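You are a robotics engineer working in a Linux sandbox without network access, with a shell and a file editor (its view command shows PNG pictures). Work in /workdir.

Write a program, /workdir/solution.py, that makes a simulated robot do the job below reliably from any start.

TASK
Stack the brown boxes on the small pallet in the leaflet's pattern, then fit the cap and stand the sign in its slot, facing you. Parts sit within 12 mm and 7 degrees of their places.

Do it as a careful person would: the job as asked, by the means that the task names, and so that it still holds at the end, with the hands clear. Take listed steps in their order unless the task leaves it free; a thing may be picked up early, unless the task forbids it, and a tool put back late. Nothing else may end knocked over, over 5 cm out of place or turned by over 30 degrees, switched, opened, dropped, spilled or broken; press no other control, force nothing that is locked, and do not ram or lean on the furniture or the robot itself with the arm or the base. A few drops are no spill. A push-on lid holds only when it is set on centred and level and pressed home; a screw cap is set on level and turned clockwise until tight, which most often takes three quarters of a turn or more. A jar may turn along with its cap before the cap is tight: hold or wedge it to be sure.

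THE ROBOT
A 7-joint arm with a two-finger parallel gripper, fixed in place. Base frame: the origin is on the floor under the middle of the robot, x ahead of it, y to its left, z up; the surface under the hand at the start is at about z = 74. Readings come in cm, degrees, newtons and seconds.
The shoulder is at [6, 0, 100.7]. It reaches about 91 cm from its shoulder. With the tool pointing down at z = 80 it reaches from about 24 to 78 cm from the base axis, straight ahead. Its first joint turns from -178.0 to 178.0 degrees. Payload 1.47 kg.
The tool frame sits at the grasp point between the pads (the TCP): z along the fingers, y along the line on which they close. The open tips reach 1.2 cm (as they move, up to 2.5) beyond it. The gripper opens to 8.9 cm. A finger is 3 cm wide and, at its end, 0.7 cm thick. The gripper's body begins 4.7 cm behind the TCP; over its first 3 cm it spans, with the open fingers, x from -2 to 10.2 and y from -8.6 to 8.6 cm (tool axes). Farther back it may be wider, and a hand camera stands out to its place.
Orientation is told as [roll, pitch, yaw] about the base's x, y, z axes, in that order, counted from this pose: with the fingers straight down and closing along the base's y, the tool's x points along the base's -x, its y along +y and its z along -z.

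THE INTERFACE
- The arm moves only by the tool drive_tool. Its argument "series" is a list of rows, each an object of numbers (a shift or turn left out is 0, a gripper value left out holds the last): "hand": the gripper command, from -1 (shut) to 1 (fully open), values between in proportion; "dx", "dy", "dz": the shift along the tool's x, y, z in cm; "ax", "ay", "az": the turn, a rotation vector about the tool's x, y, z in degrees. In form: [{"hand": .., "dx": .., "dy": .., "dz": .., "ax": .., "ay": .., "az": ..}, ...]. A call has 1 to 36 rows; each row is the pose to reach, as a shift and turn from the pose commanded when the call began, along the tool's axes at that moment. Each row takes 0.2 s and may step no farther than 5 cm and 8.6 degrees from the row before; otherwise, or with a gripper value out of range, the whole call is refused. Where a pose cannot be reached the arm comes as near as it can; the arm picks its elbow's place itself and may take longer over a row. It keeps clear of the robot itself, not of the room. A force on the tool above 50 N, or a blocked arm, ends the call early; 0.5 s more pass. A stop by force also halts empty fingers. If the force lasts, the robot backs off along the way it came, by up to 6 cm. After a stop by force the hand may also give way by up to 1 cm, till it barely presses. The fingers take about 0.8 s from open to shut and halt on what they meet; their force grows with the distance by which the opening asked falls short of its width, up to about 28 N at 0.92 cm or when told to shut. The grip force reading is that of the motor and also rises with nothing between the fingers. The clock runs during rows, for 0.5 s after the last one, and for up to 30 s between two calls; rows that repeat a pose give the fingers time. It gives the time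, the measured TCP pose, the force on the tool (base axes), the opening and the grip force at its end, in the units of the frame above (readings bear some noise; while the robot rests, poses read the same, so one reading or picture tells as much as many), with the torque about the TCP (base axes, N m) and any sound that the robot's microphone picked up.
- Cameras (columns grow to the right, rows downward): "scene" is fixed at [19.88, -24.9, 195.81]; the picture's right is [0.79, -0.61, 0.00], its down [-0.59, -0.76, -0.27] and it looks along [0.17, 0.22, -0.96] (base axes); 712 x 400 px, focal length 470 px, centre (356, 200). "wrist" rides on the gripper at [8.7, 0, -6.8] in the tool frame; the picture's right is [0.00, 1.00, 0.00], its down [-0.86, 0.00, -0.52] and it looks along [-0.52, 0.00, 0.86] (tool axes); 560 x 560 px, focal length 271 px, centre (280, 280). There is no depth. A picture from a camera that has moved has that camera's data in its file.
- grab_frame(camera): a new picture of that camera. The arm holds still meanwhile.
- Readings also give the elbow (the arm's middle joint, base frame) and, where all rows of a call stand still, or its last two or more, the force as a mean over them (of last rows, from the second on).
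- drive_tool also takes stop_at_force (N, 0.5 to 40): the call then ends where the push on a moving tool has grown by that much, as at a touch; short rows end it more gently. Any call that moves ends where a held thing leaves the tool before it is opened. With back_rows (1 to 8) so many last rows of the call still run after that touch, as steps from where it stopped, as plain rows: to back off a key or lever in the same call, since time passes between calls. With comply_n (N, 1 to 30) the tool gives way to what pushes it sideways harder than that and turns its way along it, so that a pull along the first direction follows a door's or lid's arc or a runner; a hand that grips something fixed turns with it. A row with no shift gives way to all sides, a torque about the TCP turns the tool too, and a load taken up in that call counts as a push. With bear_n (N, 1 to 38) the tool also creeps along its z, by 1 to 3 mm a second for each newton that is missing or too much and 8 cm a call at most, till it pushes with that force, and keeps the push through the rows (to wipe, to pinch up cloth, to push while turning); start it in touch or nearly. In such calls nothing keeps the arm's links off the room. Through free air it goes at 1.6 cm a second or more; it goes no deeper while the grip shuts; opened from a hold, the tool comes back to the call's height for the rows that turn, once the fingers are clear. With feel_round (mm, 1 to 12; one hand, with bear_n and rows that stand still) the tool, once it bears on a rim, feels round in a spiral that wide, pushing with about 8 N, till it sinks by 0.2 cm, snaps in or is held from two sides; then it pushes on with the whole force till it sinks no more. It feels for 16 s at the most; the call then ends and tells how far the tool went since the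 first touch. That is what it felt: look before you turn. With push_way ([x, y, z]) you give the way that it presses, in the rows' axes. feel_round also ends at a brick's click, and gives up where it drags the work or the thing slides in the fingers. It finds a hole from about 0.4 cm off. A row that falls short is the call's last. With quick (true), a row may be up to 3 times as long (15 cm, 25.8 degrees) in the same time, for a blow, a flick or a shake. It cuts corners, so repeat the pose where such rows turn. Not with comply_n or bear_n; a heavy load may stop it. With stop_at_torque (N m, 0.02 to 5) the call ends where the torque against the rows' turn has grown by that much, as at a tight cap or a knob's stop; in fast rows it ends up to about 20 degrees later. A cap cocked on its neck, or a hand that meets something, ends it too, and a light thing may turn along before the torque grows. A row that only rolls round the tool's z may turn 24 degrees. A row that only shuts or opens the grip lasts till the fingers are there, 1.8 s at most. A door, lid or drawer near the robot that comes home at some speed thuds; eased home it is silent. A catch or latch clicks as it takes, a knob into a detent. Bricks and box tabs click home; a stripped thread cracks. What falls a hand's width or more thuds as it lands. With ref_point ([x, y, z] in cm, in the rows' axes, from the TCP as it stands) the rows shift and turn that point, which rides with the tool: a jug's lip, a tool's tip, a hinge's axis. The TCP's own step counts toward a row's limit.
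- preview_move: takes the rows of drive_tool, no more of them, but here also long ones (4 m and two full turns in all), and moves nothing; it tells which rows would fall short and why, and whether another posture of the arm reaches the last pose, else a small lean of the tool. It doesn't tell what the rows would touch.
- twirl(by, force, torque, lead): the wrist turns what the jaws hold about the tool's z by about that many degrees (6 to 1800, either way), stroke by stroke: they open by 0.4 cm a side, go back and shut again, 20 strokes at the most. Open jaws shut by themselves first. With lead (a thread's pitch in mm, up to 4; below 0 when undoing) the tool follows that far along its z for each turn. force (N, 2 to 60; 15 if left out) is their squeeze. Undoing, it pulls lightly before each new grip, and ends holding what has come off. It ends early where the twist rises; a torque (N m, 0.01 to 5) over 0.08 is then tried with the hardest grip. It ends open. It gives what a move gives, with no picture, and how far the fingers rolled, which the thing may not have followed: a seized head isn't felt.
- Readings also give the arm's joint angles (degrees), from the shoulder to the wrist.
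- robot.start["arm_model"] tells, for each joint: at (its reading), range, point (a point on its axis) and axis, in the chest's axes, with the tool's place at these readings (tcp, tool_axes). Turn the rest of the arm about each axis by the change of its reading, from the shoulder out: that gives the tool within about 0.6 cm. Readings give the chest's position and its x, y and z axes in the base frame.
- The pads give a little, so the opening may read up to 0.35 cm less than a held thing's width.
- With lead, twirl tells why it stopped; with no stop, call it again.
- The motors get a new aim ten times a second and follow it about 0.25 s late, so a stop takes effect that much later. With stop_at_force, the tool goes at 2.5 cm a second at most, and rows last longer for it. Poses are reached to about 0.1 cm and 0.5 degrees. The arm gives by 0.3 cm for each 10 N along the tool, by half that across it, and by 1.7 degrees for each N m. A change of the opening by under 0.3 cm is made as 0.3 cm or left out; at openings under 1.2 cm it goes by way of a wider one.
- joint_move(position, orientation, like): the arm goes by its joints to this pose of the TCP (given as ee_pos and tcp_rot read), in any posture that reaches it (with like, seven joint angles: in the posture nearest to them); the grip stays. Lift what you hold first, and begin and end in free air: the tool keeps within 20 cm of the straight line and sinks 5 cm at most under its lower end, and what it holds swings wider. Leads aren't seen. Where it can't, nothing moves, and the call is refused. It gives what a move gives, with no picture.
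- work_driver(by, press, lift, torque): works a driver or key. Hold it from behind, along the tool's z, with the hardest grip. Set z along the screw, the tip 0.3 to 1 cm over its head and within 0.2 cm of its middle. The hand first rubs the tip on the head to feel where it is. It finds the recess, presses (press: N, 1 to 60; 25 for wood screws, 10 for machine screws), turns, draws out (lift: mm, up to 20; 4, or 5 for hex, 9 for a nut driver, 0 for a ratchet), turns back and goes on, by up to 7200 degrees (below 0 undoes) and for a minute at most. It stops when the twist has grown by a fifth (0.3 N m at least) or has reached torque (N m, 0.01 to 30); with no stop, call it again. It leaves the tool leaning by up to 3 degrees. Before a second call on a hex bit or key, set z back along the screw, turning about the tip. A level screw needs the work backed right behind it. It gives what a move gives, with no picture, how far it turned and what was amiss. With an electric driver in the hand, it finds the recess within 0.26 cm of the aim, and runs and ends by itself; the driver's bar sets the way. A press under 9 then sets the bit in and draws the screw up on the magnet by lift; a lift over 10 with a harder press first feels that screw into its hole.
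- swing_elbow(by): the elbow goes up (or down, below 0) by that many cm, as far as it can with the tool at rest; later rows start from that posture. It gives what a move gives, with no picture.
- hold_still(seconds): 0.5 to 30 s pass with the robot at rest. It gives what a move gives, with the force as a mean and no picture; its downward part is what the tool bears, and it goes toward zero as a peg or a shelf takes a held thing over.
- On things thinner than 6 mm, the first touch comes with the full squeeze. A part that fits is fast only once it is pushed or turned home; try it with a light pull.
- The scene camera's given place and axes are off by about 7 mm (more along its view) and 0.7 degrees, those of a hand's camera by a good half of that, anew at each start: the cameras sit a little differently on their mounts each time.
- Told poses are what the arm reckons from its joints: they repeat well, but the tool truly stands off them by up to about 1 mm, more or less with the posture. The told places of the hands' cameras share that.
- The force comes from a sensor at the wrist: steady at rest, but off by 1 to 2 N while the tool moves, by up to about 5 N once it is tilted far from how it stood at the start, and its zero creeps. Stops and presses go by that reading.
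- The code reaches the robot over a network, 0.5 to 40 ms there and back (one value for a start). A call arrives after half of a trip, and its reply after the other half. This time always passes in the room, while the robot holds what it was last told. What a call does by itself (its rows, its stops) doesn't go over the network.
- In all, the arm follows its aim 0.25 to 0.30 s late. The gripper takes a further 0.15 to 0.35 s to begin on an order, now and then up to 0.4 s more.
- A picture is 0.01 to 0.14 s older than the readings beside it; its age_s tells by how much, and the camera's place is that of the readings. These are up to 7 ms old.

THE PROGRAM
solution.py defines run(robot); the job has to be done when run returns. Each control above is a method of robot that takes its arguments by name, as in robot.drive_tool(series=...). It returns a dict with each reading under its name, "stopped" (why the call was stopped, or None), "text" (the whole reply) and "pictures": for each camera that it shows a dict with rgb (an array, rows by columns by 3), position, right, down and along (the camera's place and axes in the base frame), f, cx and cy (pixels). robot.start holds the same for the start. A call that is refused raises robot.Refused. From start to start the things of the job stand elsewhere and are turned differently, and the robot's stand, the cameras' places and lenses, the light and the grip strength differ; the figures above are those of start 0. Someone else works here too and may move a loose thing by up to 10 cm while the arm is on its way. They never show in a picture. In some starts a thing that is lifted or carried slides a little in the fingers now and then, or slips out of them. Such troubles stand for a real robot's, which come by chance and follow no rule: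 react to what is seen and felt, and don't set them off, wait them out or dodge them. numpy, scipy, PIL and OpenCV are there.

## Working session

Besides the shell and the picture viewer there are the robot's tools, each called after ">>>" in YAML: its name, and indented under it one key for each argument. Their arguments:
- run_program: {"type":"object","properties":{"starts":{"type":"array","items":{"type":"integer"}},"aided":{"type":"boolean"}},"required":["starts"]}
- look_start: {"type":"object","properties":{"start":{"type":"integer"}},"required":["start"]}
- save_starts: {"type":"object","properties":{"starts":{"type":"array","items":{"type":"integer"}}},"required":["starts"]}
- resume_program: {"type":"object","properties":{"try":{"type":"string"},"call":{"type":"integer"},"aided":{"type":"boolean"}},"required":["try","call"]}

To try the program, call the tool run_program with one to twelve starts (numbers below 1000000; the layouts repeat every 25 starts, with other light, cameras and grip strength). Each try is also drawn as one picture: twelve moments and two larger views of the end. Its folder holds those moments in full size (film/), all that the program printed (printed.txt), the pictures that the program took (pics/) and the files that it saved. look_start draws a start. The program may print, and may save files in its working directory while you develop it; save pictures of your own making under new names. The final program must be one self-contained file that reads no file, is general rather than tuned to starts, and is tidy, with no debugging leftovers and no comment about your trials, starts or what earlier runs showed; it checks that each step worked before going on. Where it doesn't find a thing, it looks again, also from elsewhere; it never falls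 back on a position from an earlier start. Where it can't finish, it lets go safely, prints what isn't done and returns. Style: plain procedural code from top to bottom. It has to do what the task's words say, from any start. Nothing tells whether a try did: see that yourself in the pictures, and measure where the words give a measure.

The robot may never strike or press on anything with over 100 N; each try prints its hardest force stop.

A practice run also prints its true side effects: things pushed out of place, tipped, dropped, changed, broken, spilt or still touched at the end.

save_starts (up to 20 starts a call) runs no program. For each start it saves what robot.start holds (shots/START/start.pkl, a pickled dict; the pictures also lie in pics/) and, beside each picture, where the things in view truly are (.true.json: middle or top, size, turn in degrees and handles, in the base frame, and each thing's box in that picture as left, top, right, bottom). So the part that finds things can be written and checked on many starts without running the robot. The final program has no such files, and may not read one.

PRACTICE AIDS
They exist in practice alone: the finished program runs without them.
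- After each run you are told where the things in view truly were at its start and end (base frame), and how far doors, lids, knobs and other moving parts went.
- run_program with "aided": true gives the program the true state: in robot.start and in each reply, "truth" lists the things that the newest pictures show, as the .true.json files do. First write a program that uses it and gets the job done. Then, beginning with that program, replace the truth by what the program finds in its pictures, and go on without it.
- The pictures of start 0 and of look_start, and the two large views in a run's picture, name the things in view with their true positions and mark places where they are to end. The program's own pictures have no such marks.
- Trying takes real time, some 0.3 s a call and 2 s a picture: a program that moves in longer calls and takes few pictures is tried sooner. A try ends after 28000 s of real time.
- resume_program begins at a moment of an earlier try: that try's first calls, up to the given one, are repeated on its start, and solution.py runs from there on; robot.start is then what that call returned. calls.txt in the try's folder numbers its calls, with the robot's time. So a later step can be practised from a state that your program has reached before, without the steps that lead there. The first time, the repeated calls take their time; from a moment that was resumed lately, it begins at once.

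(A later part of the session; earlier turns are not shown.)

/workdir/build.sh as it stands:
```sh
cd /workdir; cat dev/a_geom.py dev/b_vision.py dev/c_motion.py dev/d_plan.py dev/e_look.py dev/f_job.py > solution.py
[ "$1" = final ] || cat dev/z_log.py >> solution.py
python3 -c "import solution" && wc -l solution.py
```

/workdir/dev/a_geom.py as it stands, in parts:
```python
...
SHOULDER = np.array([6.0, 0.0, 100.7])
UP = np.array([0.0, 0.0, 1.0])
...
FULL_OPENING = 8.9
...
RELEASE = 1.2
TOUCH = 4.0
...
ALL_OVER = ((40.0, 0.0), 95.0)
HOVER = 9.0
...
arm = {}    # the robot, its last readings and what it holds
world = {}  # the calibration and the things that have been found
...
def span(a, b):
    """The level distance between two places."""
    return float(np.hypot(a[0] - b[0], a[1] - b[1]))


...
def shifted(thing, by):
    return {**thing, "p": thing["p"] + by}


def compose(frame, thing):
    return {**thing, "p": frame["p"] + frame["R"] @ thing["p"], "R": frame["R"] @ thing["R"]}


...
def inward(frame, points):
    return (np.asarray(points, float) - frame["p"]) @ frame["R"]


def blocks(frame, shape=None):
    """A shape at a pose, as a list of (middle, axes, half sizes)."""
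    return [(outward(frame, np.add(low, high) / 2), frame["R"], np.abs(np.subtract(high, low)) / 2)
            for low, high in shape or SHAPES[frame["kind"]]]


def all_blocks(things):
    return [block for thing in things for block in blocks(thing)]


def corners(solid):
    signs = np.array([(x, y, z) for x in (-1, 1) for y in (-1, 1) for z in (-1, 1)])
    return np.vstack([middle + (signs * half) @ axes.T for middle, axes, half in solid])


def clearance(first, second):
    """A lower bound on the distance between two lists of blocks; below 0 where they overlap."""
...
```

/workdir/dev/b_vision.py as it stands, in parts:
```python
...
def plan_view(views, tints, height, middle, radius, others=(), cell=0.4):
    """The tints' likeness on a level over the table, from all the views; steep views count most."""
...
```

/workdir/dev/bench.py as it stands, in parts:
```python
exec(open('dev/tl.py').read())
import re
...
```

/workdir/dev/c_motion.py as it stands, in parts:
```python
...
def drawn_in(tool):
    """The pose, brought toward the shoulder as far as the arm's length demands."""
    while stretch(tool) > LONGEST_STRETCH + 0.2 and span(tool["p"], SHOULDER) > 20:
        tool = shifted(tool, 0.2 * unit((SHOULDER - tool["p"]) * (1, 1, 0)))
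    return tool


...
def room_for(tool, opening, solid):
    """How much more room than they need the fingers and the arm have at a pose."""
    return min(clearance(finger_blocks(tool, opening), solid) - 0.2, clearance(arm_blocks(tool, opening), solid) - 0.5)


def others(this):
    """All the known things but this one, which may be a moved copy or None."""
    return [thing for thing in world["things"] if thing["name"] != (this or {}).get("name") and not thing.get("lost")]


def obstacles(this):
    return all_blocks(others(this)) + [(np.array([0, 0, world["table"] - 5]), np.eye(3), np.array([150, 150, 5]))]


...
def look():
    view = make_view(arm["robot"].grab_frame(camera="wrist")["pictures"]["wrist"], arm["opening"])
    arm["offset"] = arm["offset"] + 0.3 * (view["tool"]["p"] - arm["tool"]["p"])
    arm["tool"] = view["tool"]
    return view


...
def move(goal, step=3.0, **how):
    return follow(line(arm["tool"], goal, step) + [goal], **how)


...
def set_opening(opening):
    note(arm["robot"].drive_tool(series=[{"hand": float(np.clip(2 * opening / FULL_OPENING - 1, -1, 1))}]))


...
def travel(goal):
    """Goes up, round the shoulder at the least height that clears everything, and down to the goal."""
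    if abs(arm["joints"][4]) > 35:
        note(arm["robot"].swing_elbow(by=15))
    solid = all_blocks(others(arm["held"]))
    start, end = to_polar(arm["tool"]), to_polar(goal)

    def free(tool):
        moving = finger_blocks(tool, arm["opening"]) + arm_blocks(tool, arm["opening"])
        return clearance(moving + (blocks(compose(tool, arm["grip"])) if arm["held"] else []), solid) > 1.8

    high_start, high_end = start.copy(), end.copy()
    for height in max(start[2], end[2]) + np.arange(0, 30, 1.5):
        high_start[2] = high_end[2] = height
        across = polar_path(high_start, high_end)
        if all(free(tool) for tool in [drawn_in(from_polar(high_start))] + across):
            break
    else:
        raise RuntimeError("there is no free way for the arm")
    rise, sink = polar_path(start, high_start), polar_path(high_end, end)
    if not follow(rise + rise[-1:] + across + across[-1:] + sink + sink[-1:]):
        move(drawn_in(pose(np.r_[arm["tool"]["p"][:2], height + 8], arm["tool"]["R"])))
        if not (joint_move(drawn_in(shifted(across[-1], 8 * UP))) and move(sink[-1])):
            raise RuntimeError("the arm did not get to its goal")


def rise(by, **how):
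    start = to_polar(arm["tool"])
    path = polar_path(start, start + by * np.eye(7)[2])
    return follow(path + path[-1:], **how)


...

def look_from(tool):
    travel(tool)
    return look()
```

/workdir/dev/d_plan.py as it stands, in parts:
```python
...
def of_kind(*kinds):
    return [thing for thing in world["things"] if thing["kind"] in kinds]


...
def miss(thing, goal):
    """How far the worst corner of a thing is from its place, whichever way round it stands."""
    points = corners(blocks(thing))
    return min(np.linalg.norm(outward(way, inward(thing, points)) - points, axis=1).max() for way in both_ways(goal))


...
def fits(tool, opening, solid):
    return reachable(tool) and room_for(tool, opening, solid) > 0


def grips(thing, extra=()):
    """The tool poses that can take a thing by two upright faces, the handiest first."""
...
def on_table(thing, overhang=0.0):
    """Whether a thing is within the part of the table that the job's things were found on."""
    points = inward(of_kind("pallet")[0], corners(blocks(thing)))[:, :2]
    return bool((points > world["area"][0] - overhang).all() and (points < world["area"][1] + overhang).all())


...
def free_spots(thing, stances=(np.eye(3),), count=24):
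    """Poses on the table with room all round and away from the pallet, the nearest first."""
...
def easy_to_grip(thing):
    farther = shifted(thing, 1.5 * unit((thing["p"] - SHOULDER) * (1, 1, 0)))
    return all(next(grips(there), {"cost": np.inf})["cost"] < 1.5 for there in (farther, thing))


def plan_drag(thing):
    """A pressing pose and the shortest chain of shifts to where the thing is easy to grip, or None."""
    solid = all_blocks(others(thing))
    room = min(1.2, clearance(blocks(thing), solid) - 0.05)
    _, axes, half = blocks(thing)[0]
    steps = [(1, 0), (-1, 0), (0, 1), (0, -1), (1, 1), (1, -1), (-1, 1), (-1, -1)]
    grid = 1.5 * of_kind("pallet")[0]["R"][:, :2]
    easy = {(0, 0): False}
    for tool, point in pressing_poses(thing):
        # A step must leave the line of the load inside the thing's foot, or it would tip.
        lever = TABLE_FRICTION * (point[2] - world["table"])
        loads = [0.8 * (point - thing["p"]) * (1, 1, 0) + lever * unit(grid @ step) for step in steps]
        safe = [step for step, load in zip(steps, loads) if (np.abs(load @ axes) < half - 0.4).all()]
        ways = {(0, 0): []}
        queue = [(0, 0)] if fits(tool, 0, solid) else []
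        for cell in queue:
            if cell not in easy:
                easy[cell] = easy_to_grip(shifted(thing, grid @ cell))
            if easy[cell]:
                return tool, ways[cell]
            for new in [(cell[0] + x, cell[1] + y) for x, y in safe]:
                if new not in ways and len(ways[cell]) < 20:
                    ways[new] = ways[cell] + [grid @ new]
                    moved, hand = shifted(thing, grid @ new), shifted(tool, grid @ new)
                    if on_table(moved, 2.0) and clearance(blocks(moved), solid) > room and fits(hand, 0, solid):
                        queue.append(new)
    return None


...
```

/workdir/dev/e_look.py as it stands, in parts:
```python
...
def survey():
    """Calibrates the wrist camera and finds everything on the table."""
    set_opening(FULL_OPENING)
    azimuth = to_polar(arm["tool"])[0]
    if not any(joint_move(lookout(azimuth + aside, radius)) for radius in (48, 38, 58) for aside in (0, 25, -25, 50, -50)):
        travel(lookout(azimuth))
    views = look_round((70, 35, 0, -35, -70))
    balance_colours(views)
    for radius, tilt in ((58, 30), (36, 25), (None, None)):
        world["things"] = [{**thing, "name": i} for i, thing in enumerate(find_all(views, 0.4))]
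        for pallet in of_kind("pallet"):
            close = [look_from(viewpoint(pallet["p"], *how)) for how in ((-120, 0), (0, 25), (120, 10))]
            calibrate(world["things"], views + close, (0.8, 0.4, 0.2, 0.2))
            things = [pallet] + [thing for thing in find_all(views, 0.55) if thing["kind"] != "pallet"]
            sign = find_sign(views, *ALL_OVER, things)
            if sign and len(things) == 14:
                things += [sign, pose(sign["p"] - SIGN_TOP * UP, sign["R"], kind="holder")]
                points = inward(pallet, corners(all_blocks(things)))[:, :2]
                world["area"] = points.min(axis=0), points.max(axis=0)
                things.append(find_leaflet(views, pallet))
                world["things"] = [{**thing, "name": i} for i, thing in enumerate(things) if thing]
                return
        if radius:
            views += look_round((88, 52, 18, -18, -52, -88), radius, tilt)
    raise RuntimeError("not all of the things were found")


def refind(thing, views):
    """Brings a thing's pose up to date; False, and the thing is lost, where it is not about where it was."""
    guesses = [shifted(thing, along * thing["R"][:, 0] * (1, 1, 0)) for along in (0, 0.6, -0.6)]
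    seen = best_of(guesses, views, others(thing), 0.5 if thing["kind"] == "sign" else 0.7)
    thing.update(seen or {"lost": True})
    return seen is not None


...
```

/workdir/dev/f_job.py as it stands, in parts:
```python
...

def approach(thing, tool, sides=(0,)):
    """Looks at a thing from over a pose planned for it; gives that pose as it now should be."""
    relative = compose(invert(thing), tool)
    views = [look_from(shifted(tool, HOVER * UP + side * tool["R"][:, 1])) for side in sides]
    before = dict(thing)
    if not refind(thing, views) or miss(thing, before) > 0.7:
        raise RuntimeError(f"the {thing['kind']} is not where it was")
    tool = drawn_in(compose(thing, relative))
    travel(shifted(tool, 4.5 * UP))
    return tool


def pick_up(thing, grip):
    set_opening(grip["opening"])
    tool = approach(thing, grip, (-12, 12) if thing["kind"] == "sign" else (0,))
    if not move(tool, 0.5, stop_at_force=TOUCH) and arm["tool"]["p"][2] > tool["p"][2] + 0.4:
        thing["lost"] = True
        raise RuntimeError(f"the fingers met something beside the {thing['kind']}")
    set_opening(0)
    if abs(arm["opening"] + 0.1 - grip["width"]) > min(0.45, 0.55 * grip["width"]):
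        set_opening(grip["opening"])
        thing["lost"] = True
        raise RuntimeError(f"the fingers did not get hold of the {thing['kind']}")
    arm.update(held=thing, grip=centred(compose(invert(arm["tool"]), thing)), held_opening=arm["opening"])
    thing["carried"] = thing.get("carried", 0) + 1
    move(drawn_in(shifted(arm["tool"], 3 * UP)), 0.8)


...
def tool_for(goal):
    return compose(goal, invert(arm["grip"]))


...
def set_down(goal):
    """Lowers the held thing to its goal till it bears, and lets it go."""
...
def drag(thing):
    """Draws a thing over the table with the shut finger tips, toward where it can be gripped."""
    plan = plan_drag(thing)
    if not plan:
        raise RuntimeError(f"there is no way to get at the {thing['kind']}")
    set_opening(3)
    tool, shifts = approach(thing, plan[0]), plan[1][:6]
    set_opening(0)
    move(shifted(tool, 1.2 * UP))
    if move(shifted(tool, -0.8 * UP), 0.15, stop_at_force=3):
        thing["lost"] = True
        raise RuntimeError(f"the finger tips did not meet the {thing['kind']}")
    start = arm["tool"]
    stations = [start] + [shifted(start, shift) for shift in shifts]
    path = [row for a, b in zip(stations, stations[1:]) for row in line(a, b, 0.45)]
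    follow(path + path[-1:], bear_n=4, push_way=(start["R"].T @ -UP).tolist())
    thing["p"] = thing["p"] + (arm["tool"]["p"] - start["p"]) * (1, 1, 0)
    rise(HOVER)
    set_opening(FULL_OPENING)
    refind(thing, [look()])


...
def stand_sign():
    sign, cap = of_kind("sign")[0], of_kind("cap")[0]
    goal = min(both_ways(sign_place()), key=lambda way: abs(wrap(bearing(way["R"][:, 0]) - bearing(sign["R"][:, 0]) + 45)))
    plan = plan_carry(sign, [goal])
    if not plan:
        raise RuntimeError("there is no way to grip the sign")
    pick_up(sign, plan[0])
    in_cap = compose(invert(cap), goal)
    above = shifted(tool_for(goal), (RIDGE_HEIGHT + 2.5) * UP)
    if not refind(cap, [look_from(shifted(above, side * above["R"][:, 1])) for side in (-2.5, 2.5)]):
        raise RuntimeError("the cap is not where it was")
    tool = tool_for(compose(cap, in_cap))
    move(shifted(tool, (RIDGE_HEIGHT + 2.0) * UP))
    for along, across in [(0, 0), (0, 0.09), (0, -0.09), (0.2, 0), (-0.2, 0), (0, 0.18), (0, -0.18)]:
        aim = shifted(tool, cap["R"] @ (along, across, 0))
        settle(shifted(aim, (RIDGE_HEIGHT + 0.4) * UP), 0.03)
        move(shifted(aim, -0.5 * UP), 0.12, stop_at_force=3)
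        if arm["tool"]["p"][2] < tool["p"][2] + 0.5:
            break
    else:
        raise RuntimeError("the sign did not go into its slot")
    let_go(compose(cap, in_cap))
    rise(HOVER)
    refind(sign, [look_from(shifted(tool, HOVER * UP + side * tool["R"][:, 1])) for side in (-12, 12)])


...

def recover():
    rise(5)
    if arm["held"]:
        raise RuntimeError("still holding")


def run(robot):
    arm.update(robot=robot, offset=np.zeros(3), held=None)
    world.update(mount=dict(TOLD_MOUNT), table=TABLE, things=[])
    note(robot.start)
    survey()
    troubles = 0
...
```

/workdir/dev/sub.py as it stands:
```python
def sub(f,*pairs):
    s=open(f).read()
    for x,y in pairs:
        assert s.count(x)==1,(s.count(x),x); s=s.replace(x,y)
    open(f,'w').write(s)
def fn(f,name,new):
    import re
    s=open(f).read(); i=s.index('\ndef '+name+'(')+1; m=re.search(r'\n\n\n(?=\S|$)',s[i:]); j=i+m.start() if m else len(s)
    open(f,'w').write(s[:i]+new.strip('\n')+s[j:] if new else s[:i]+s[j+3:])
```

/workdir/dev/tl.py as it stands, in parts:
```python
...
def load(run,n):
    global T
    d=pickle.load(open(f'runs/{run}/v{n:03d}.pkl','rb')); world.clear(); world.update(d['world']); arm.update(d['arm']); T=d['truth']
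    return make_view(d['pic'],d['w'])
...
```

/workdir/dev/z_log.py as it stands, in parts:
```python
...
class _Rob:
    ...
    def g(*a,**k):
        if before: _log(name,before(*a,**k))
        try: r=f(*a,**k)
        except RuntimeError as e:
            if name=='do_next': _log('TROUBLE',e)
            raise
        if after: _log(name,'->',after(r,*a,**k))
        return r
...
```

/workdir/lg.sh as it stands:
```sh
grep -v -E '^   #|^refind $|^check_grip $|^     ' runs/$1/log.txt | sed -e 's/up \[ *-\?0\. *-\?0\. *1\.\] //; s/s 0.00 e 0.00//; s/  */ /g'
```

View /workdir/runs/010_start16/film.png

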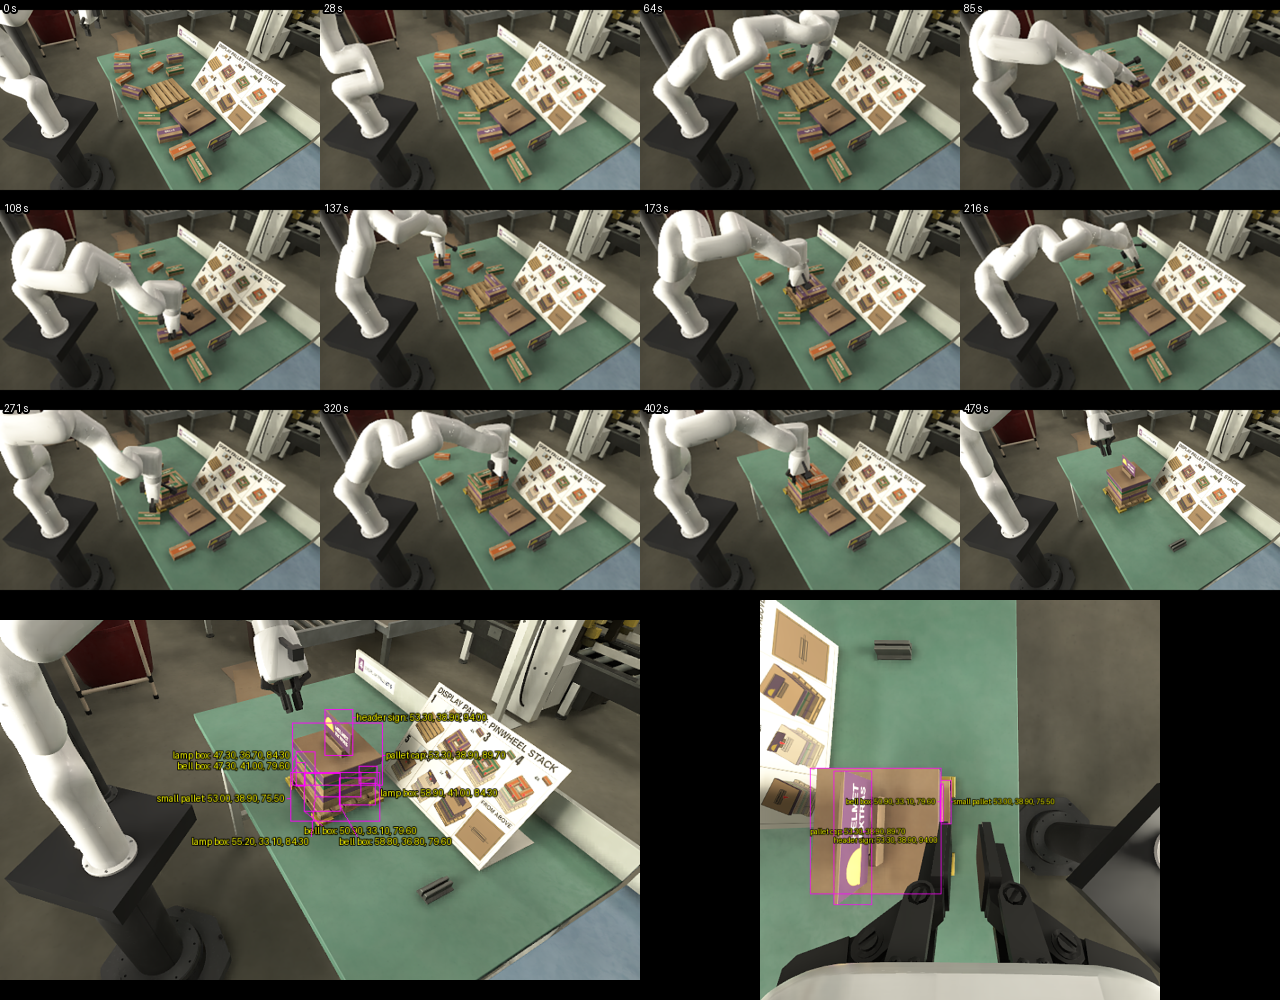

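```bash
cd /workdir && cat > t.py <<'EOF'
exec(open('dev/tl.py').read())
v=load('010_start4',35); b=world['things'][7]; P=of_kind('pallet')[0]; solid=all_blocks(others(b))
print(world['area'],inward(P,corners(blocks(b)))[::2])
for d in range(0,30,3):
    x=shifted(b,-d*P['R'][:,1]+1.5*P['R'][:,0]); g=next(grips(x),None); print(d,round(span(x['p'],SHOULDER),1),g and g['cost'],on_table(x,2),round(clearance(blocks(x),solid),2),easy_to_grip(x))
EOF
python3 t.py; sh lg.sh 010_start16 | grep -E 'check_grip|True (pad|cap)' | cut -c1-140 | tail -16; grep pallet0 runs/010_*/log.txt; grep -h swing runs/010_*/log.txt | head -3
```

```text
(array([-49.42, -24.96]), array([53.65, 23.79])) [[53.65 10.34 -3.  ]
 [50.45  6.5  -3.  ]
 [45.2  17.38 -3.  ]
 [42.   13.53 -3.  ]]
0 81.4 None True 2.67 False
3 79.4 None True 2.33 False
6 77.4 None True 0.74 False
9 75.5 None True 0.74 False
12 73.7 None True 0.74 False
15 72.0 -0.8999999999999999 True 1.45 True
18 70.3 -1.9 True 1.5 True
21 68.7 -1.9 True -0.8 True
24 67.3 -1.9 True -0.52 True
27 65.9 -1.9 True 0.74 True
refind -> True pad13 [39.32 61.63 75.6 ] 66.3 s 0.94 e 0.94 moved [-0.11 0.01 0. ] miss 0.12 ERR [0.02 0.03 0. ] 0 tilt 0
check_grip -> [ 0.02 -0. 0.05] [ 0. -0. 0.] ERR [ 0.12 -0. -0.1 ] -0 tilt 0
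refind -> True pad13 [59.13 36.95 88. ] 45.1 s 0.92 e 0.92 moved [0.18 0.2 0. ] miss 0.27 ERR [ 0.23 0.15 -0. ] 0 tilt 0
refind -> True pad11 [12.11 67.45 75.6 ] 10.7 s 0.91 e 0.88 moved [-0.07 -0.01 0. ] miss 0.08 ERR [ 0.11 -0.05 0. ] -0 tilt 0
check_grip -> [-0.02 0. 0.08] [ 0. 0.01 -0. ] ERR [ 0.13 0.06 -0.08] 0 tilt 0
refind -> True pad11 [55.38 44.54 88. ] -45.2 s 0.99 e 1.00 moved [ 0.1 -0.13 0. ] miss 0.17 ERR [ 0.18 -0.06 -0. ] -0 tilt 0
refind -> True pad12 [69.27 5.11 75.6 ] 42.8 s 0.85 e 0.80 moved [-0.15 -0.02 0. ] miss 0.15 ERR [0.07 0.01 0. ] -0 tilt 0
check_grip -> [0.03 0. 0.11] [-0. -0.07 -0. ] ERR [ 0.12 -0.06 -0.08] 0 tilt 0
refind -> True pad12 [47.6 41.08 88. ] 45.0 s 0.97 e 1.00 moved [0.24 0.09 0. ] miss 0.25 ERR [ 0.2 0.08 -0. ] -0 tilt 0
refind -> True pad10 [24.29 44.61 75.6 ] 63.6 s 0.95 e 0.95 moved [-0.03 -0.02 0. ] miss 0.04 ERR [0.19 0.01 0. ] -0 tilt 0
check_grip -> [-0.09 0. 0.07] [0. 0.05 0. ] ERR [-0.01 0.03 -0.12] -0 tilt 0
refind -> True pad10 [51.16 32.92 88. ] -45.1 s 0.93 e 0.90 moved [ 0.12 -0.14 0. ] miss 0.20 ERR [ 0.16 -0.08 -0. ] -0 tilt 0
refind -> True cap1 [70.26 26.48 76.4 ] 49.1 s 0.98 e 0.99 moved [-0.1 -0. 0. ] miss 0.11 ERR [ 0.06 -0.02 0.03] 0 tilt 0
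check_grip -> [-0.02 0. -0.09] [0. 0.05 0. ] ERR [0.09 0.05 0.05] -0 tilt 0
refind -> True cap1 [53.4 38.89 89.8 ] -45.1 s 0.98 e 1.00 moved [0.05 0.04 0. ] miss 0.08 ERR [ 0.1 -0.01 0.02] -0 tilt 0
refind -> True cap1 [53.41 38.87 89.8 ] -45.1 s 0.95 e 0.99 moved [ 0.01 -0.02 0. ] miss 0.02 ERR [ 0.11 -0.03 0.02] -0 tilt 0
runs/010_start1/log.txt:     pallet0 [49.46 35.32 77.  ] -45.0 up [0. 0. 1.] s 0.70 e 0.67
runs/010_start16/log.txt:     pallet0 [53.16 38.87 77.  ] -45.0 up [0. 0. 1.] s 0.97 e 0.98
runs/010_start4/log.txt:     pallet0 [49.9  -9.97 77.  ] -90.1 up [0. 0. 1.] s 0.78 e 0.73
   # 151 swing 0  t 289.8 [59.2, 57.64, 86.31] [-0.1, 45.0, 168.3] F [1.4, -0.2, -0.7] w 7.04 [ 56  66   4  42 -53  63  90] el 108  
   # 156 swing 0  t 298.5 [59.0, 57.48, 80.22] [0.0, 45.0, 168.4] F [1.5, -0.7, -1.0] w 4.88 [ 56  71   2  43 -53  59  94] el 105  
   # 13 swing 0  t 28.0 [22.24, -45.04, 111.58] [-0.1, 30.1, 110.0] F [-0.2, 0.4, 0.1] w 8.88 [-47 -24 -20 126 -13  47   9] el 130  
```

```bash
cd /workdir && python3 - <<'EOF'
import sys; sys.path.insert(0,'dev')
from sub import *
s=open('dev/b_vision.py').read()
s+='''def find_table(views, things):
    """The outline of the table top round the things that stand on it."""
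    maps, points = plan_view(views, ("table",), 0, *ALL_OVER, cell=1.0)
    known = corners(all_blocks(things))[:, :2].astype(np.float32)
    inner = cv2.convexHull(known)
    green = points[cv2.erode(maps["table"], np.ones((5, 5), np.uint8)) > 0.8][:, :2]
    near = [point for point in green.tolist() if cv2.pointPolygonTest(inner, point, True) > -8]
    return cv2.convexHull(np.array(known.tolist() + near, np.float32))


'''
open('dev/b_vision.py','w').write(s)
fn('dev/d_plan.py','on_table','''
def on_table(thing):
    return all(cv2.pointPolygonTest(world["outline"], point, False) >= 0 for point in corners(blocks(thing))[:, :2].tolist())
''')
sub('dev/d_plan.py',("on_table(moved, 2.0)","on_table(moved)"))
sub('dev/e_look.py',('''                points = inward(pallet, corners(all_blocks(things)))[:, :2]
                world["area"] = points.min(axis=0), points.max(axis=0)
''','''                world["outline"] = find_table(views, things)
'''))
sub('dev/f_job.py',("    set_opening(3)\n","    set_opening(FULL_OPENING)\n"),
("""    tool = drawn_in(compose(thing, relative))
    travel(shifted(tool, 4.5 * UP))
    return tool
""","""    return drawn_in(compose(thing, relative))
"""),
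("""    if not move(tool, 0.5, stop_at_force=TOUCH) and""","""    travel(shifted(tool, 6 * UP))
    if not move(tool, 0.5, stop_at_force=TOUCH) and"""),
("""    set_opening(0)
    if abs(""","""    if thing["kind"] != "sign":
        confirm(thing, [look()])
    set_opening(0)
    if abs("""),
("""    views = [look_from(shifted(tool, HOVER * UP + side * tool["R"][:, 1])) for side in sides]
    before = dict(thing)
    if not refind(thing, views) or miss(thing, before) > 0.7:
        raise RuntimeError(f"the {thing['kind']} is not where it was")
""","""    confirm(thing, [look_from(shifted(tool, HOVER * UP + side * tool["R"][:, 1])) for side in sides])
"""),
("def approach(","""def confirm(thing, views):
    before = dict(thing)
    if not refind(thing, views) or miss(thing, before) > 0.7:
        raise RuntimeError(f"the {thing['kind']} is not where it was")


def approach("""),
("""    set_opening(0)
    move(shifted(tool, 1.2 * UP))
""","""    set_opening(0)
    move(shifted(tool, 1.2 * UP), 0.5, stop_at_force=TOUCH)
"""),
("""    if not refind(cap, [look_from(shifted(above, side * above["R"][:, 1])) for side in (-2.5, 2.5)]):
        raise RuntimeError("the cap is not where it was")
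""","""    confirm(cap, [look_from(shifted(above, side * above["R"][:, 1])) for side in (-2.5, 2.5)])
"""))
fn('dev/f_job.py','recover','''
def recover():
    """Draws back after a trouble, and sets what is still held on a free spot of the table."""
    rise(5)
    held = arm["held"]
    if held:
        spots = [spot for spot in free_spots(held, count=80) if fits(tool_for(spot), arm["opening"] + RELEASE, obstacles(held))]
        if not spots or held["kind"] == "sign":
            raise RuntimeError("still holding")
        set_down(spots[0])
''')
sub('dev/c_motion.py',('''def look_from(tool):
    travel(tool)''','''def look_from(tool):
    """Takes a picture from a pose, or from as much higher as it takes to keep clear of things."""
    while room_for(drawn_in(tool), arm["opening"], obstacles(arm["held"])) < 1.5:
        tool = shifted(tool, UP)
    travel(tool)'''),('abs(arm["joints"][4]) > 35','abs(arm["joints"][2]) > 50'))
EOF
cat > t.py <<'EOF'
exec(open('dev/tl.py').read())
for r in ('009_start0','010_start1','010_start4','010_start16'):
    V=[load(r,n) for n in range(1,10)][:5]; h=find_table(V,world['things'][:16])[:,0]; P=of_kind('pallet')[0]
    q=inward(P,np.c_[h,h[:,0]*0]); print(r,q.min(0)[:2],q.max(0)[:2],end=' all green: ')
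    m,p=plan_view(V,('table',),0,*ALL_OVER,cell=1.); q=inward(P,p[cv2.erode(m['table'],np.ones((5,5),np.uint8))>.8]); print(q.min(0)[:2],q.max(0)[:2])
EOF
python3 t.py; sh build.sh
```

```text
009_start0 [-57.04 -23.12] [56.97 36.94] all green: [-57.04 -22.08] [56.99 40.97]
010_start1 [-56.67 -24.07] [57.18 35.51] all green: [-58.08 -21.77] [57.18 40.46]
010_start4 [-56.97 -24.96] [56.03 31.07] all green: [-56.98 -22.86] [58.05 43.1 ]
010_start16 [-56.78 -23.39] [57.07 36.75] all green: [-57.49 -21.95] [57.07 42.4 ]
1299 solution.py
```

>>> run_program:
  starts: [1,4,7,8,9,12,14,18,22,3]
  aided: true

```text
start 1: the program ran to its end; ended at 534 s after 296 calls; force stops 0; side effects: none; picture: runs/011_start1/film.png
truly, at the start (base frame, cm): bell box middle [39.9, 19.1, 76.6], turned 154.0 degrees; bell box middle [32.7, 63.6, 76.6], turned 82.0 degrees; bell box middle [62.1, 0.4, 76.6], turned -135.0 degrees; bell box middle [2.0, 61.1, 76.6], turned 23.0 degrees; lamp box middle [26.9, 31.3, 76.1], turned -27.0 degrees; lamp box middle [13.7, 53.8, 76.1], turned -16.0 degrees; lamp box middle [51.4, 10.6, 76.1], turned 49.0 degrees; lamp box middle [73.9, -15.0, 76.1], turned 51.0 degrees; pad box middle [34.8, 42.4, 75.6], turned 28.0 degrees; pad box middle [59.7, 57.4, 75.6], turned 169.0 degrees; pad box middle [19.3, 68.2, 75.6], turned -166.0 degrees; pad box middle [92.8, 7.5, 75.6], turned 101.0 degrees; pallet cap middle [72.1, 21.6, 76.3], turned -138.0 degrees; header sign middle [81.0, 9.6, 78.5], turned 45.0 degrees
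truly, at the end (base frame, cm): bell box middle [47.4, 29.6, 79.6], turned 135.0 degrees; bell box middle [43.8, 37.6, 79.6], turned -135.0 degrees; pallet cap middle [49.6, 35.4, 89.7], turned 135.0 degrees; header sign middle [49.6, 35.5, 94.0], turned -45.0 degrees; small pallet middle [49.5, 35.4, 75.5], turned -45.0 degrees
done
calls 296 pics 72 cpu 31

start 4: the program ran to its end; ended at 292 s after 165 calls; force stops 0; side effects: none; picture: runs/011_start4/film.png
truly, at the start (base frame, cm): bell box middle [30.7, -13.5, 76.6], turned -5.0 degrees; bell box middle [40.2, 6.4, 76.6], turned 16.0 degrees; bell box middle [33.3, -38.0, 76.6], turned 2.0 degrees; bell box middle [39.9, 34.3, 76.6], turned 146.0 degrees; lamp box middle [69.1, 32.2, 76.1], turned 116.0 degrees; lamp box middle [46.7, 23.9, 76.1], turned -179.0 degrees; lamp box middle [35.2, -27.5, 76.1], turned 20.0 degrees; lamp box middle [61.9, -57.8, 76.1], turned -130.0 degrees; pad box middle [40.5, 15.0, 75.6], turned 0.0 degrees; pad box middle [32.3, -5.2, 75.6], turned 167.0 degrees; pad box middle [58.4, 31.3, 75.6], turned 109.0 degrees; pad box middle [38.1, -50.7, 75.6], turned 155.0 degrees; pallet cap middle [52.1, -35.7, 76.3], turned -90.0 degrees; header sign middle [54.0, -50.5, 78.5], turned 0.0 degrees; small pallet middle [50.0, -10.0, 75.5], turned -90.0 degrees
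truly, at the end (base frame, cm): bell box middle [44.3, -12.7, 79.6], turned -90.0 degrees; bell box middle [47.4, -4.4, 79.6], turned 0.0 degrees; bell box middle [55.6, -7.5, 79.6], turned -90.0 degrees; bell box middle [52.6, -15.6, 79.6], turned -180.0 degrees; lamp box middle [52.7, -4.4, 84.3], turned -180.0 degrees; lamp box middle [55.6, -12.7, 84.3], turned 90.0 degrees; lamp box middle [47.5, -15.6, 84.3], turned 0.0 degrees; lamp box middle [61.9, -57.8, 76.1], turned -130.0 degrees; pad box middle [40.5, 15.0, 75.6], turned 0.0 degrees; pad box middle [56.5, 12.9, 75.6], turned 149.0 degrees; pad box middle [58.4, 31.3, 75.6], turned 109.0 degrees; pad box middle [38.1, -50.7, 75.6], turned 155.0 degrees; pallet cap middle [52.1, -35.7, 76.3], turned -90.0 degrees; header sign middle [54.0, -50.5, 78.5], turned 0.0 degrees; small pallet middle [50.0, -10.0, 75.5], turned -90.0 degrees
there is no way to get at the lamp
there is no way to get at the lamp
there is no way to get at the lamp
there is no way to get at the lamp
there is no way to get at the lamp
there is no way to get at the lamp
calls 165 pics 40 cpu 31

start 7: the program ran to its end; ended at 277 s after 144 calls; force stops 0; side effects: none; picture: runs/011_start7/film.png
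truly, at the start (base frame, cm): bell box middle [23.0, 43.8, 76.6], turned -66.0 degrees; bell box middle [46.0, 69.2, 76.6], turned -37.0 degrees; bell box middle [47.8, 16.7, 76.6], turned 23.0 degrees; bell box middle [8.0, 69.3, 76.6], turned 143.0 degrees; lamp box middle [34.3, 52.0, 76.1], turned -154.0 degrees; lamp box middle [3.4, 58.6, 76.1], turned -163.0 degrees; lamp box middle [31.6, 27.7, 76.1], turned 116.0 degrees; lamp box middle [69.6, -2.7, 76.1], turned 116.0 degrees; pad box middle [26.7, 62.2, 75.6], turned -131.0 degrees; pad box middle [12.6, 49.2, 75.6], turned 48.0 degrees; pad box middle [26.0, 77.9, 75.6], turned -26.0 degrees; pad box middle [58.0, -3.4, 75.6], turned 138.0 degrees; pallet cap middle [66.6, 26.4, 76.3], turned -153.0 degrees; header sign middle [77.4, 13.1, 78.5], turned 45.0 degrees; small pallet middle [45.9, 38.9, 75.5], turned -45.0 degrees
truly, at the end (base frame, cm): bell box middle [45.2, 41.9, 79.6], turned -45.0 degrees; bell box middle [46.0, 69.2, 76.6], turned -37.0 degrees; bell box middle [37.4, 38.2, 79.6], turned 45.0 degrees; bell box middle [49.0, 34.0, 79.6], turned 45.0 degrees; lamp box middle [34.3, 52.0, 76.1], turned -154.0 degrees; lamp box middle [3.4, 58.6, 76.1], turned -163.0 degrees; lamp box middle [31.6, 27.7, 76.1], turned 116.0 degrees; lamp box middle [69.6, -2.7, 76.1], turned 116.0 degrees; pad box middle [26.7, 62.2, 75.6], turned -131.0 degrees; pad box middle [12.6, 49.2, 75.6], turned 48.0 degrees; pad box middle [26.0, 77.9, 75.6], turned -26.0 degrees; pad box middle [58.0, -3.4, 75.6], turned 138.0 degrees; pallet cap middle [66.6, 26.4, 76.3], turned -153.0 degrees; header sign middle [77.4, 13.1, 78.5], turned 45.0 degrees; small pallet middle [45.9, 38.9, 75.5], turned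 -45.0 degrees
the lamp is not where it was
the lamp is not where it was
the lamp is not where it was
the lamp is not where it was
the lamp is not where it was
the lamp is not where it was
calls 144 pics 42 cpu 32

start 8: the program ran to its end; ended at 580 s after 326 calls; force stops 0; side effects: none; picture: runs/011_start8/film.png
truly, at the start (base frame, cm): bell box middle [42.0, 10.4, 76.6], turned 85.0 degrees; bell box middle [57.6, 41.4, 76.6], turned -102.0 degrees; bell box middle [43.4, -8.1, 76.6], turned -47.0 degrees; bell box middle [42.7, 47.1, 76.6], turned 40.0 degrees; lamp box middle [76.7, 33.6, 76.1], turned 101.0 degrees; lamp box middle [45.8, 32.5, 76.1], turned -22.0 degrees; lamp box middle [43.9, -26.4, 76.1], turned -155.0 degrees; lamp box middle [66.1, -55.9, 76.1], turned 5.0 degrees; pad box middle [46.3, 23.3, 75.6], turned 8.0 degrees; pad box middle [54.5, 11.4, 75.6], turned -176.0 degrees; pad box middle [67.1, 21.0, 75.6], turned -71.0 degrees; pad box middle [44.3, -45.8, 75.6], turned -41.0 degrees; pallet cap middle [61.8, -30.4, 76.3], turned -85.0 degrees; header sign middle [64.0, -45.5, 78.5], turned 0.0 degrees
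truly, at the end (base frame, cm): bell box middle [54.4, -7.6, 79.6], turned -90.0 degrees; bell box middle [57.4, 0.6, 79.6], turned 0.0 degrees; lamp box middle [54.3, -2.5, 84.3], turned -90.0 degrees; pallet cap middle [60.1, -5.0, 89.7], turned -90.0 degrees; header sign middle [60.1, -5.0, 94.0], turned -89.0 degrees; small pallet middle [60.0, -5.0, 75.5], turned -90.0 degrees
the bell is not where it was
done
calls 326 pics 80 cpu 36

start 9: the program ran to its end; ended at 614 s after 330 calls; force stops 0; side effects: none; picture: runs/011_start9/film.png
truly, at the start (base frame, cm): bell box middle [37.3, 12.2, 76.6], turned -90.0 degrees; bell box middle [71.1, 42.5, 76.6], turned 143.0 degrees; bell box middle [44.8, -25.0, 76.6], turned 30.0 degrees; bell box middle [38.4, 56.2, 76.6], turned -48.0 degrees; lamp box middle [41.9, 41.6, 76.1], turned -44.0 degrees; lamp box middle [61.2, 59.6, 76.1], turned 35.0 degrees; lamp box middle [36.3, -8.1, 76.1], turned 51.0 degrees; lamp box middle [57.8, -46.9, 76.1], turned 2.0 degrees; pad box middle [42.6, 29.5, 75.6], turned -155.0 degrees; pad box middle [67.7, 29.9, 75.6], turned -23.0 degrees; pad box middle [56.8, 45.1, 75.6], turned -24.0 degrees; pad box middle [42.8, -45.1, 75.6], turned 78.0 degrees; pallet cap middle [62.1, -15.7, 76.3], turned 5.0 degrees; header sign middle [59.0, -35.5, 78.5], turned 0.0 degrees
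truly, at the end (base frame, cm): bell box middle [52.5, 10.6, 79.6], turned -180.0 degrees; bell box middle [49.4, 2.4, 79.6], turned 90.0 degrees; bell box middle [57.7, -0.6, 79.6], turned -180.0 degrees; lamp box middle [52.5, -0.6, 84.3], turned 180.0 degrees; pallet cap middle [55.1, 5.1, 89.7], turned 90.0 degrees; header sign middle [55.1, 5.2, 94.0], turned -90.0 degrees; small pallet middle [55.0, 5.0, 75.5], turned -90.0 degrees
done
calls 330 pics 85 cpu 61

start 12: the program ran to its end; ended at 529 s after 293 calls; force stops 0; side effects: none; picture: runs/011_start12/film.png
truly, at the start (base frame, cm): bell box middle [35.1, 17.6, 76.6], turned -70.0 degrees; bell box middle [31.5, 50.4, 76.6], turned 57.0 degrees; bell box middle [58.2, -4.0, 76.6], turned 22.0 degrees; bell box middle [17.1, 42.8, 76.6], turned 67.0 degrees; lamp box middle [45.2, 39.1, 76.1], turned 16.0 degrees; lamp box middle [24.1, 59.9, 76.1], turned 118.0 degrees; lamp box middle [44.9, 5.5, 76.1], turned 140.0 degrees; lamp box middle [80.4, -12.9, 76.1], turned -146.0 degrees; pad box middle [24.2, 29.7, 75.6], turned 102.0 degrees; pad box middle [57.3, 50.0, 75.6], turned -119.0 degrees; pad box middle [13.9, 54.2, 75.6], turned -138.0 degrees; pad box middle [67.7, -12.1, 75.6], turned 49.0 degrees; pallet cap middle [73.7, 11.5, 76.3], turned -50.0 degrees; header sign middle [84.5, -1.0, 78.5], turned 45.0 degrees; small pallet middle [53.0, 24.8, 75.5], turned -45.0 degrees
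truly, at the end (base frame, cm): bell box middle [51.0, 18.9, 79.6], turned 135.0 degrees; pallet cap middle [53.2, 24.7, 89.7], turned -45.0 degrees; header sign middle [53.1, 24.8, 94.0], turned -45.0 degrees; small pallet middle [53.0, 24.8, 75.5], turned -45.0 degrees
the pad slipped out of the fingers
the fingers met something beside the pad
done
calls 293 pics 73 cpu 34

start 14: the program ran to its end; ended at 524 s after 289 calls; force stops 0; side effects: none; picture: runs/011_start14/film.png
truly, at the start (base frame, cm): bell box middle [38.6, 10.5, 76.6], turned -87.0 degrees; bell box middle [56.0, 25.6, 76.6], turned -98.0 degrees; bell box middle [33.0, -43.7, 76.6], turned 4.0 degrees; bell box middle [33.3, 36.3, 76.6], turned -163.0 degrees; lamp box middle [50.5, 7.5, 76.1], turned -9.0 degrees; lamp box middle [30.8, 6.4, 76.1], turned -83.0 degrees; lamp box middle [60.2, -50.0, 76.1], turned -180.0 degrees; lamp box middle [33.3, -66.1, 76.1], turned -105.0 degrees; pad box middle [32.9, -18.1, 75.6], turned -44.0 degrees; pad box middle [40.0, 24.9, 75.6], turned -36.0 degrees; pad box middle [55.7, 38.3, 75.6], turned -178.0 degrees; pad box middle [47.1, -63.7, 75.6], turned 133.0 degrees; pallet cap middle [54.8, -35.9, 76.3], turned -87.0 degrees; header sign middle [54.0, -55.5, 78.5], turned 0.0 degrees
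truly, at the end (base frame, cm): bell box middle [44.5, -17.6, 79.6], turned 90.0 degrees; bell box middle [52.7, -20.7, 79.6], turned 180.0 degrees; bell box middle [47.5, -9.4, 79.6], turned 180.0 degrees; lamp box middle [55.6, -17.7, 84.3], turned -90.0 degrees; lamp box middle [47.4, -20.6, 84.3], turned -180.0 degrees; lamp box middle [44.4, -12.4, 84.3], turned -90.0 degrees; pallet cap middle [50.0, -15.0, 89.7], turned -90.0 degrees; header sign middle [50.0, -15.0, 94.0], turned -90.0 degrees; small pallet middle [50.0, -15.0, 75.5], turned -90.0 degrees
done
calls 289 pics 70 cpu 39

start 18: the program ran to its end; ended at 546 s after 304 calls; force stops 0; side effects: none; picture: runs/011_start18/film.png
truly, at the start (base frame, cm): bell box middle [40.1, 64.4, 76.6], turned 158.0 degrees; bell box middle [23.7, 60.9, 76.6], turned 29.0 degrees; bell box middle [73.5, -10.0, 76.6], turned 61.0 degrees; bell box middle [2.7, 58.6, 76.6], turned -88.0 degrees; lamp box middle [48.6, 56.6, 76.1], turned 32.0 degrees; lamp box middle [10.5, 50.6, 76.1], turned 45.0 degrees; lamp box middle [54.2, 11.7, 76.1], turned -75.0 degrees; lamp box middle [85.3, 0.4, 76.1], turned 9.0 degrees; pad box middle [27.7, 40.2, 75.6], turned -179.0 degrees; pad box middle [33.4, 53.0, 75.6], turned 48.0 degrees; pad box middle [13.7, 68.1, 75.6], turned 67.0 degrees; pad box middle [64.0, 0.9, 75.6], turned -60.0 degrees; pallet cap middle [69.1, 19.6, 76.3], turned -51.0 degrees; header sign middle [81.0, 9.6, 78.5], turned 45.0 degrees; small pallet middle [49.5, 35.4, 75.5], turned -45.0 degrees
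truly, at the end (base frame, cm): bell box middle [47.4, 29.6, 79.6], turned 135.0 degrees; bell box middle [43.8, 37.6, 79.6], turned -135.0 degrees; lamp box middle [51.7, 29.7, 84.3], turned 45.0 degrees; lamp box middle [43.8, 33.3, 84.3], turned -45.0 degrees; pallet cap middle [49.7, 35.5, 89.7], turned -45.0 degrees; header sign middle [49.7, 35.5, 94.0], turned -45.0 degrees; small pallet middle [49.5, 35.4, 75.5], turned -45.0 degrees
the bell is not where it was
done
calls 304 pics 76 cpu 34

start 22: the program ran to its end; ended at 543 s after 297 calls; force stops 0; side effects: none; picture: runs/011_start22/film.png
truly, at the start (base frame, cm): bell box middle [36.7, 15.7, 76.6], turned 67.0 degrees; bell box middle [53.5, 29.5, 76.6], turned -76.0 degrees; bell box middle [38.8, -10.8, 76.6], turned 102.0 degrees; bell box middle [38.7, 51.2, 76.6], turned 101.0 degrees; lamp box middle [55.1, 15.3, 76.1], turned -5.0 degrees; lamp box middle [46.8, 40.6, 76.1], turned 0.0 degrees; lamp box middle [54.9, -49.5, 76.1], turned -108.0 degrees; lamp box middle [43.4, -48.7, 76.1], turned 11.0 degrees; pad box middle [62.8, 42.2, 75.6], turned -32.0 degrees; pad box middle [72.0, 21.4, 75.6], turned 23.0 degrees; pad box middle [45.3, 20.1, 75.6], turned 90.0 degrees; pad box middle [42.3, -31.5, 75.6], turned -26.0 degrees; pallet cap middle [59.3, -28.5, 76.3], turned -177.0 degrees; header sign middle [59.0, -40.5, 78.5], turned 0.0 degrees; small pallet middle [55.0, 0.0, 75.5], turned -90.0 degrees
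truly, at the end (base frame, cm): bell box middle [52.5, 5.6, 79.6], turned 0.0 degrees; bell box middle [49.5, -2.5, 79.6], turned -90.0 degrees; bell box middle [57.7, -5.6, 79.6], turned 0.0 degrees; lamp box middle [49.5, 2.6, 84.3], turned 90.0 degrees; lamp box middle [52.5, -5.6, 84.3], turned 0.0 degrees; pallet cap middle [55.3, -0.1, 89.7], turned 90.0 degrees; header sign middle [55.3, 0.0, 94.0], turned -90.0 degrees; small pallet middle [55.0, 0.0, 75.5], turned -90.0 degrees
the lamp is not where it was
done
calls 297 pics 74 cpu 34

start 3: the program ran to its end; ended at 204 s after 104 calls; force stops 0; side effects: none; picture: runs/011_start3/film.png
truly, at the start (base frame, cm): bell box middle [37.4, 4.9, 76.6], turned -12.0 degrees; bell box middle [62.2, 24.9, 76.6], turned 7.0 degrees; bell box middle [32.3, -6.5, 76.6], turned -75.0 degrees; bell box middle [43.7, 37.1, 76.6], turned 119.0 degrees; lamp box middle [53.0, 7.3, 76.1], turned 20.0 degrees; lamp box middle [36.3, 25.0, 76.1], turned 7.0 degrees; lamp box middle [34.3, -36.5, 76.1], turned -30.0 degrees; lamp box middle [36.4, -60.3, 76.1], turned -40.0 degrees; pad box middle [38.1, 15.1, 75.6], turned -33.0 degrees; pad box middle [57.3, 16.4, 75.6], turned -4.0 degrees; pad box middle [63.9, 39.8, 75.6], turned 123.0 degrees; pad box middle [59.9, -60.2, 75.6], turned -156.0 degrees; pallet cap middle [53.8, -33.0, 76.3], turned -95.0 degrees; header sign middle [54.0, -50.5, 78.5], turned 0.0 degrees; small pallet middle [50.0, -10.0, 75.5], turned -90.0 degrees; leaflet middle [80.4, -27.8, 87.3], turned -95.0 degrees
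truly, at the end (base frame, cm): bell box middle [37.4, 4.9, 76.6], turned -12.0 degrees; bell box middle [62.2, 24.9, 76.6], turned 7.0 degrees; bell box middle [32.3, -6.5, 76.6], turned -75.0 degrees; bell box middle [43.7, 37.1, 76.6], turned 119.0 degrees; lamp box middle [53.0, 7.3, 76.1], turned 20.0 degrees; lamp box middle [36.3, 25.0, 76.1], turned 7.0 degrees; lamp box middle [34.3, -36.5, 76.1], turned -30.0 degrees; lamp box middle [36.4, -60.3, 76.1], turned -40.0 degrees; pad box middle [38.1, 15.1, 75.6], turned -33.0 degrees; pad box middle [57.3, 16.4, 75.6], turned -4.0 degrees; pad box middle [63.9, 39.8, 75.6], turned 123.0 degrees; pad box middle [59.9, -60.2, 75.6], turned -156.0 degrees; pallet cap middle [53.8, -33.0, 76.3], turned -95.0 degrees; header sign middle [54.0, -50.5, 78.5], turned 0.0 degrees; small pallet middle [50.0, -10.0, 75.5], turned -90.0 degrees
the bell is not where it was
the bell is not where it was
the bell is not where it was
the bell is not where it was
the bell is not where it was
the bell is not where it was
calls 104 pics 30 cpu 23
```

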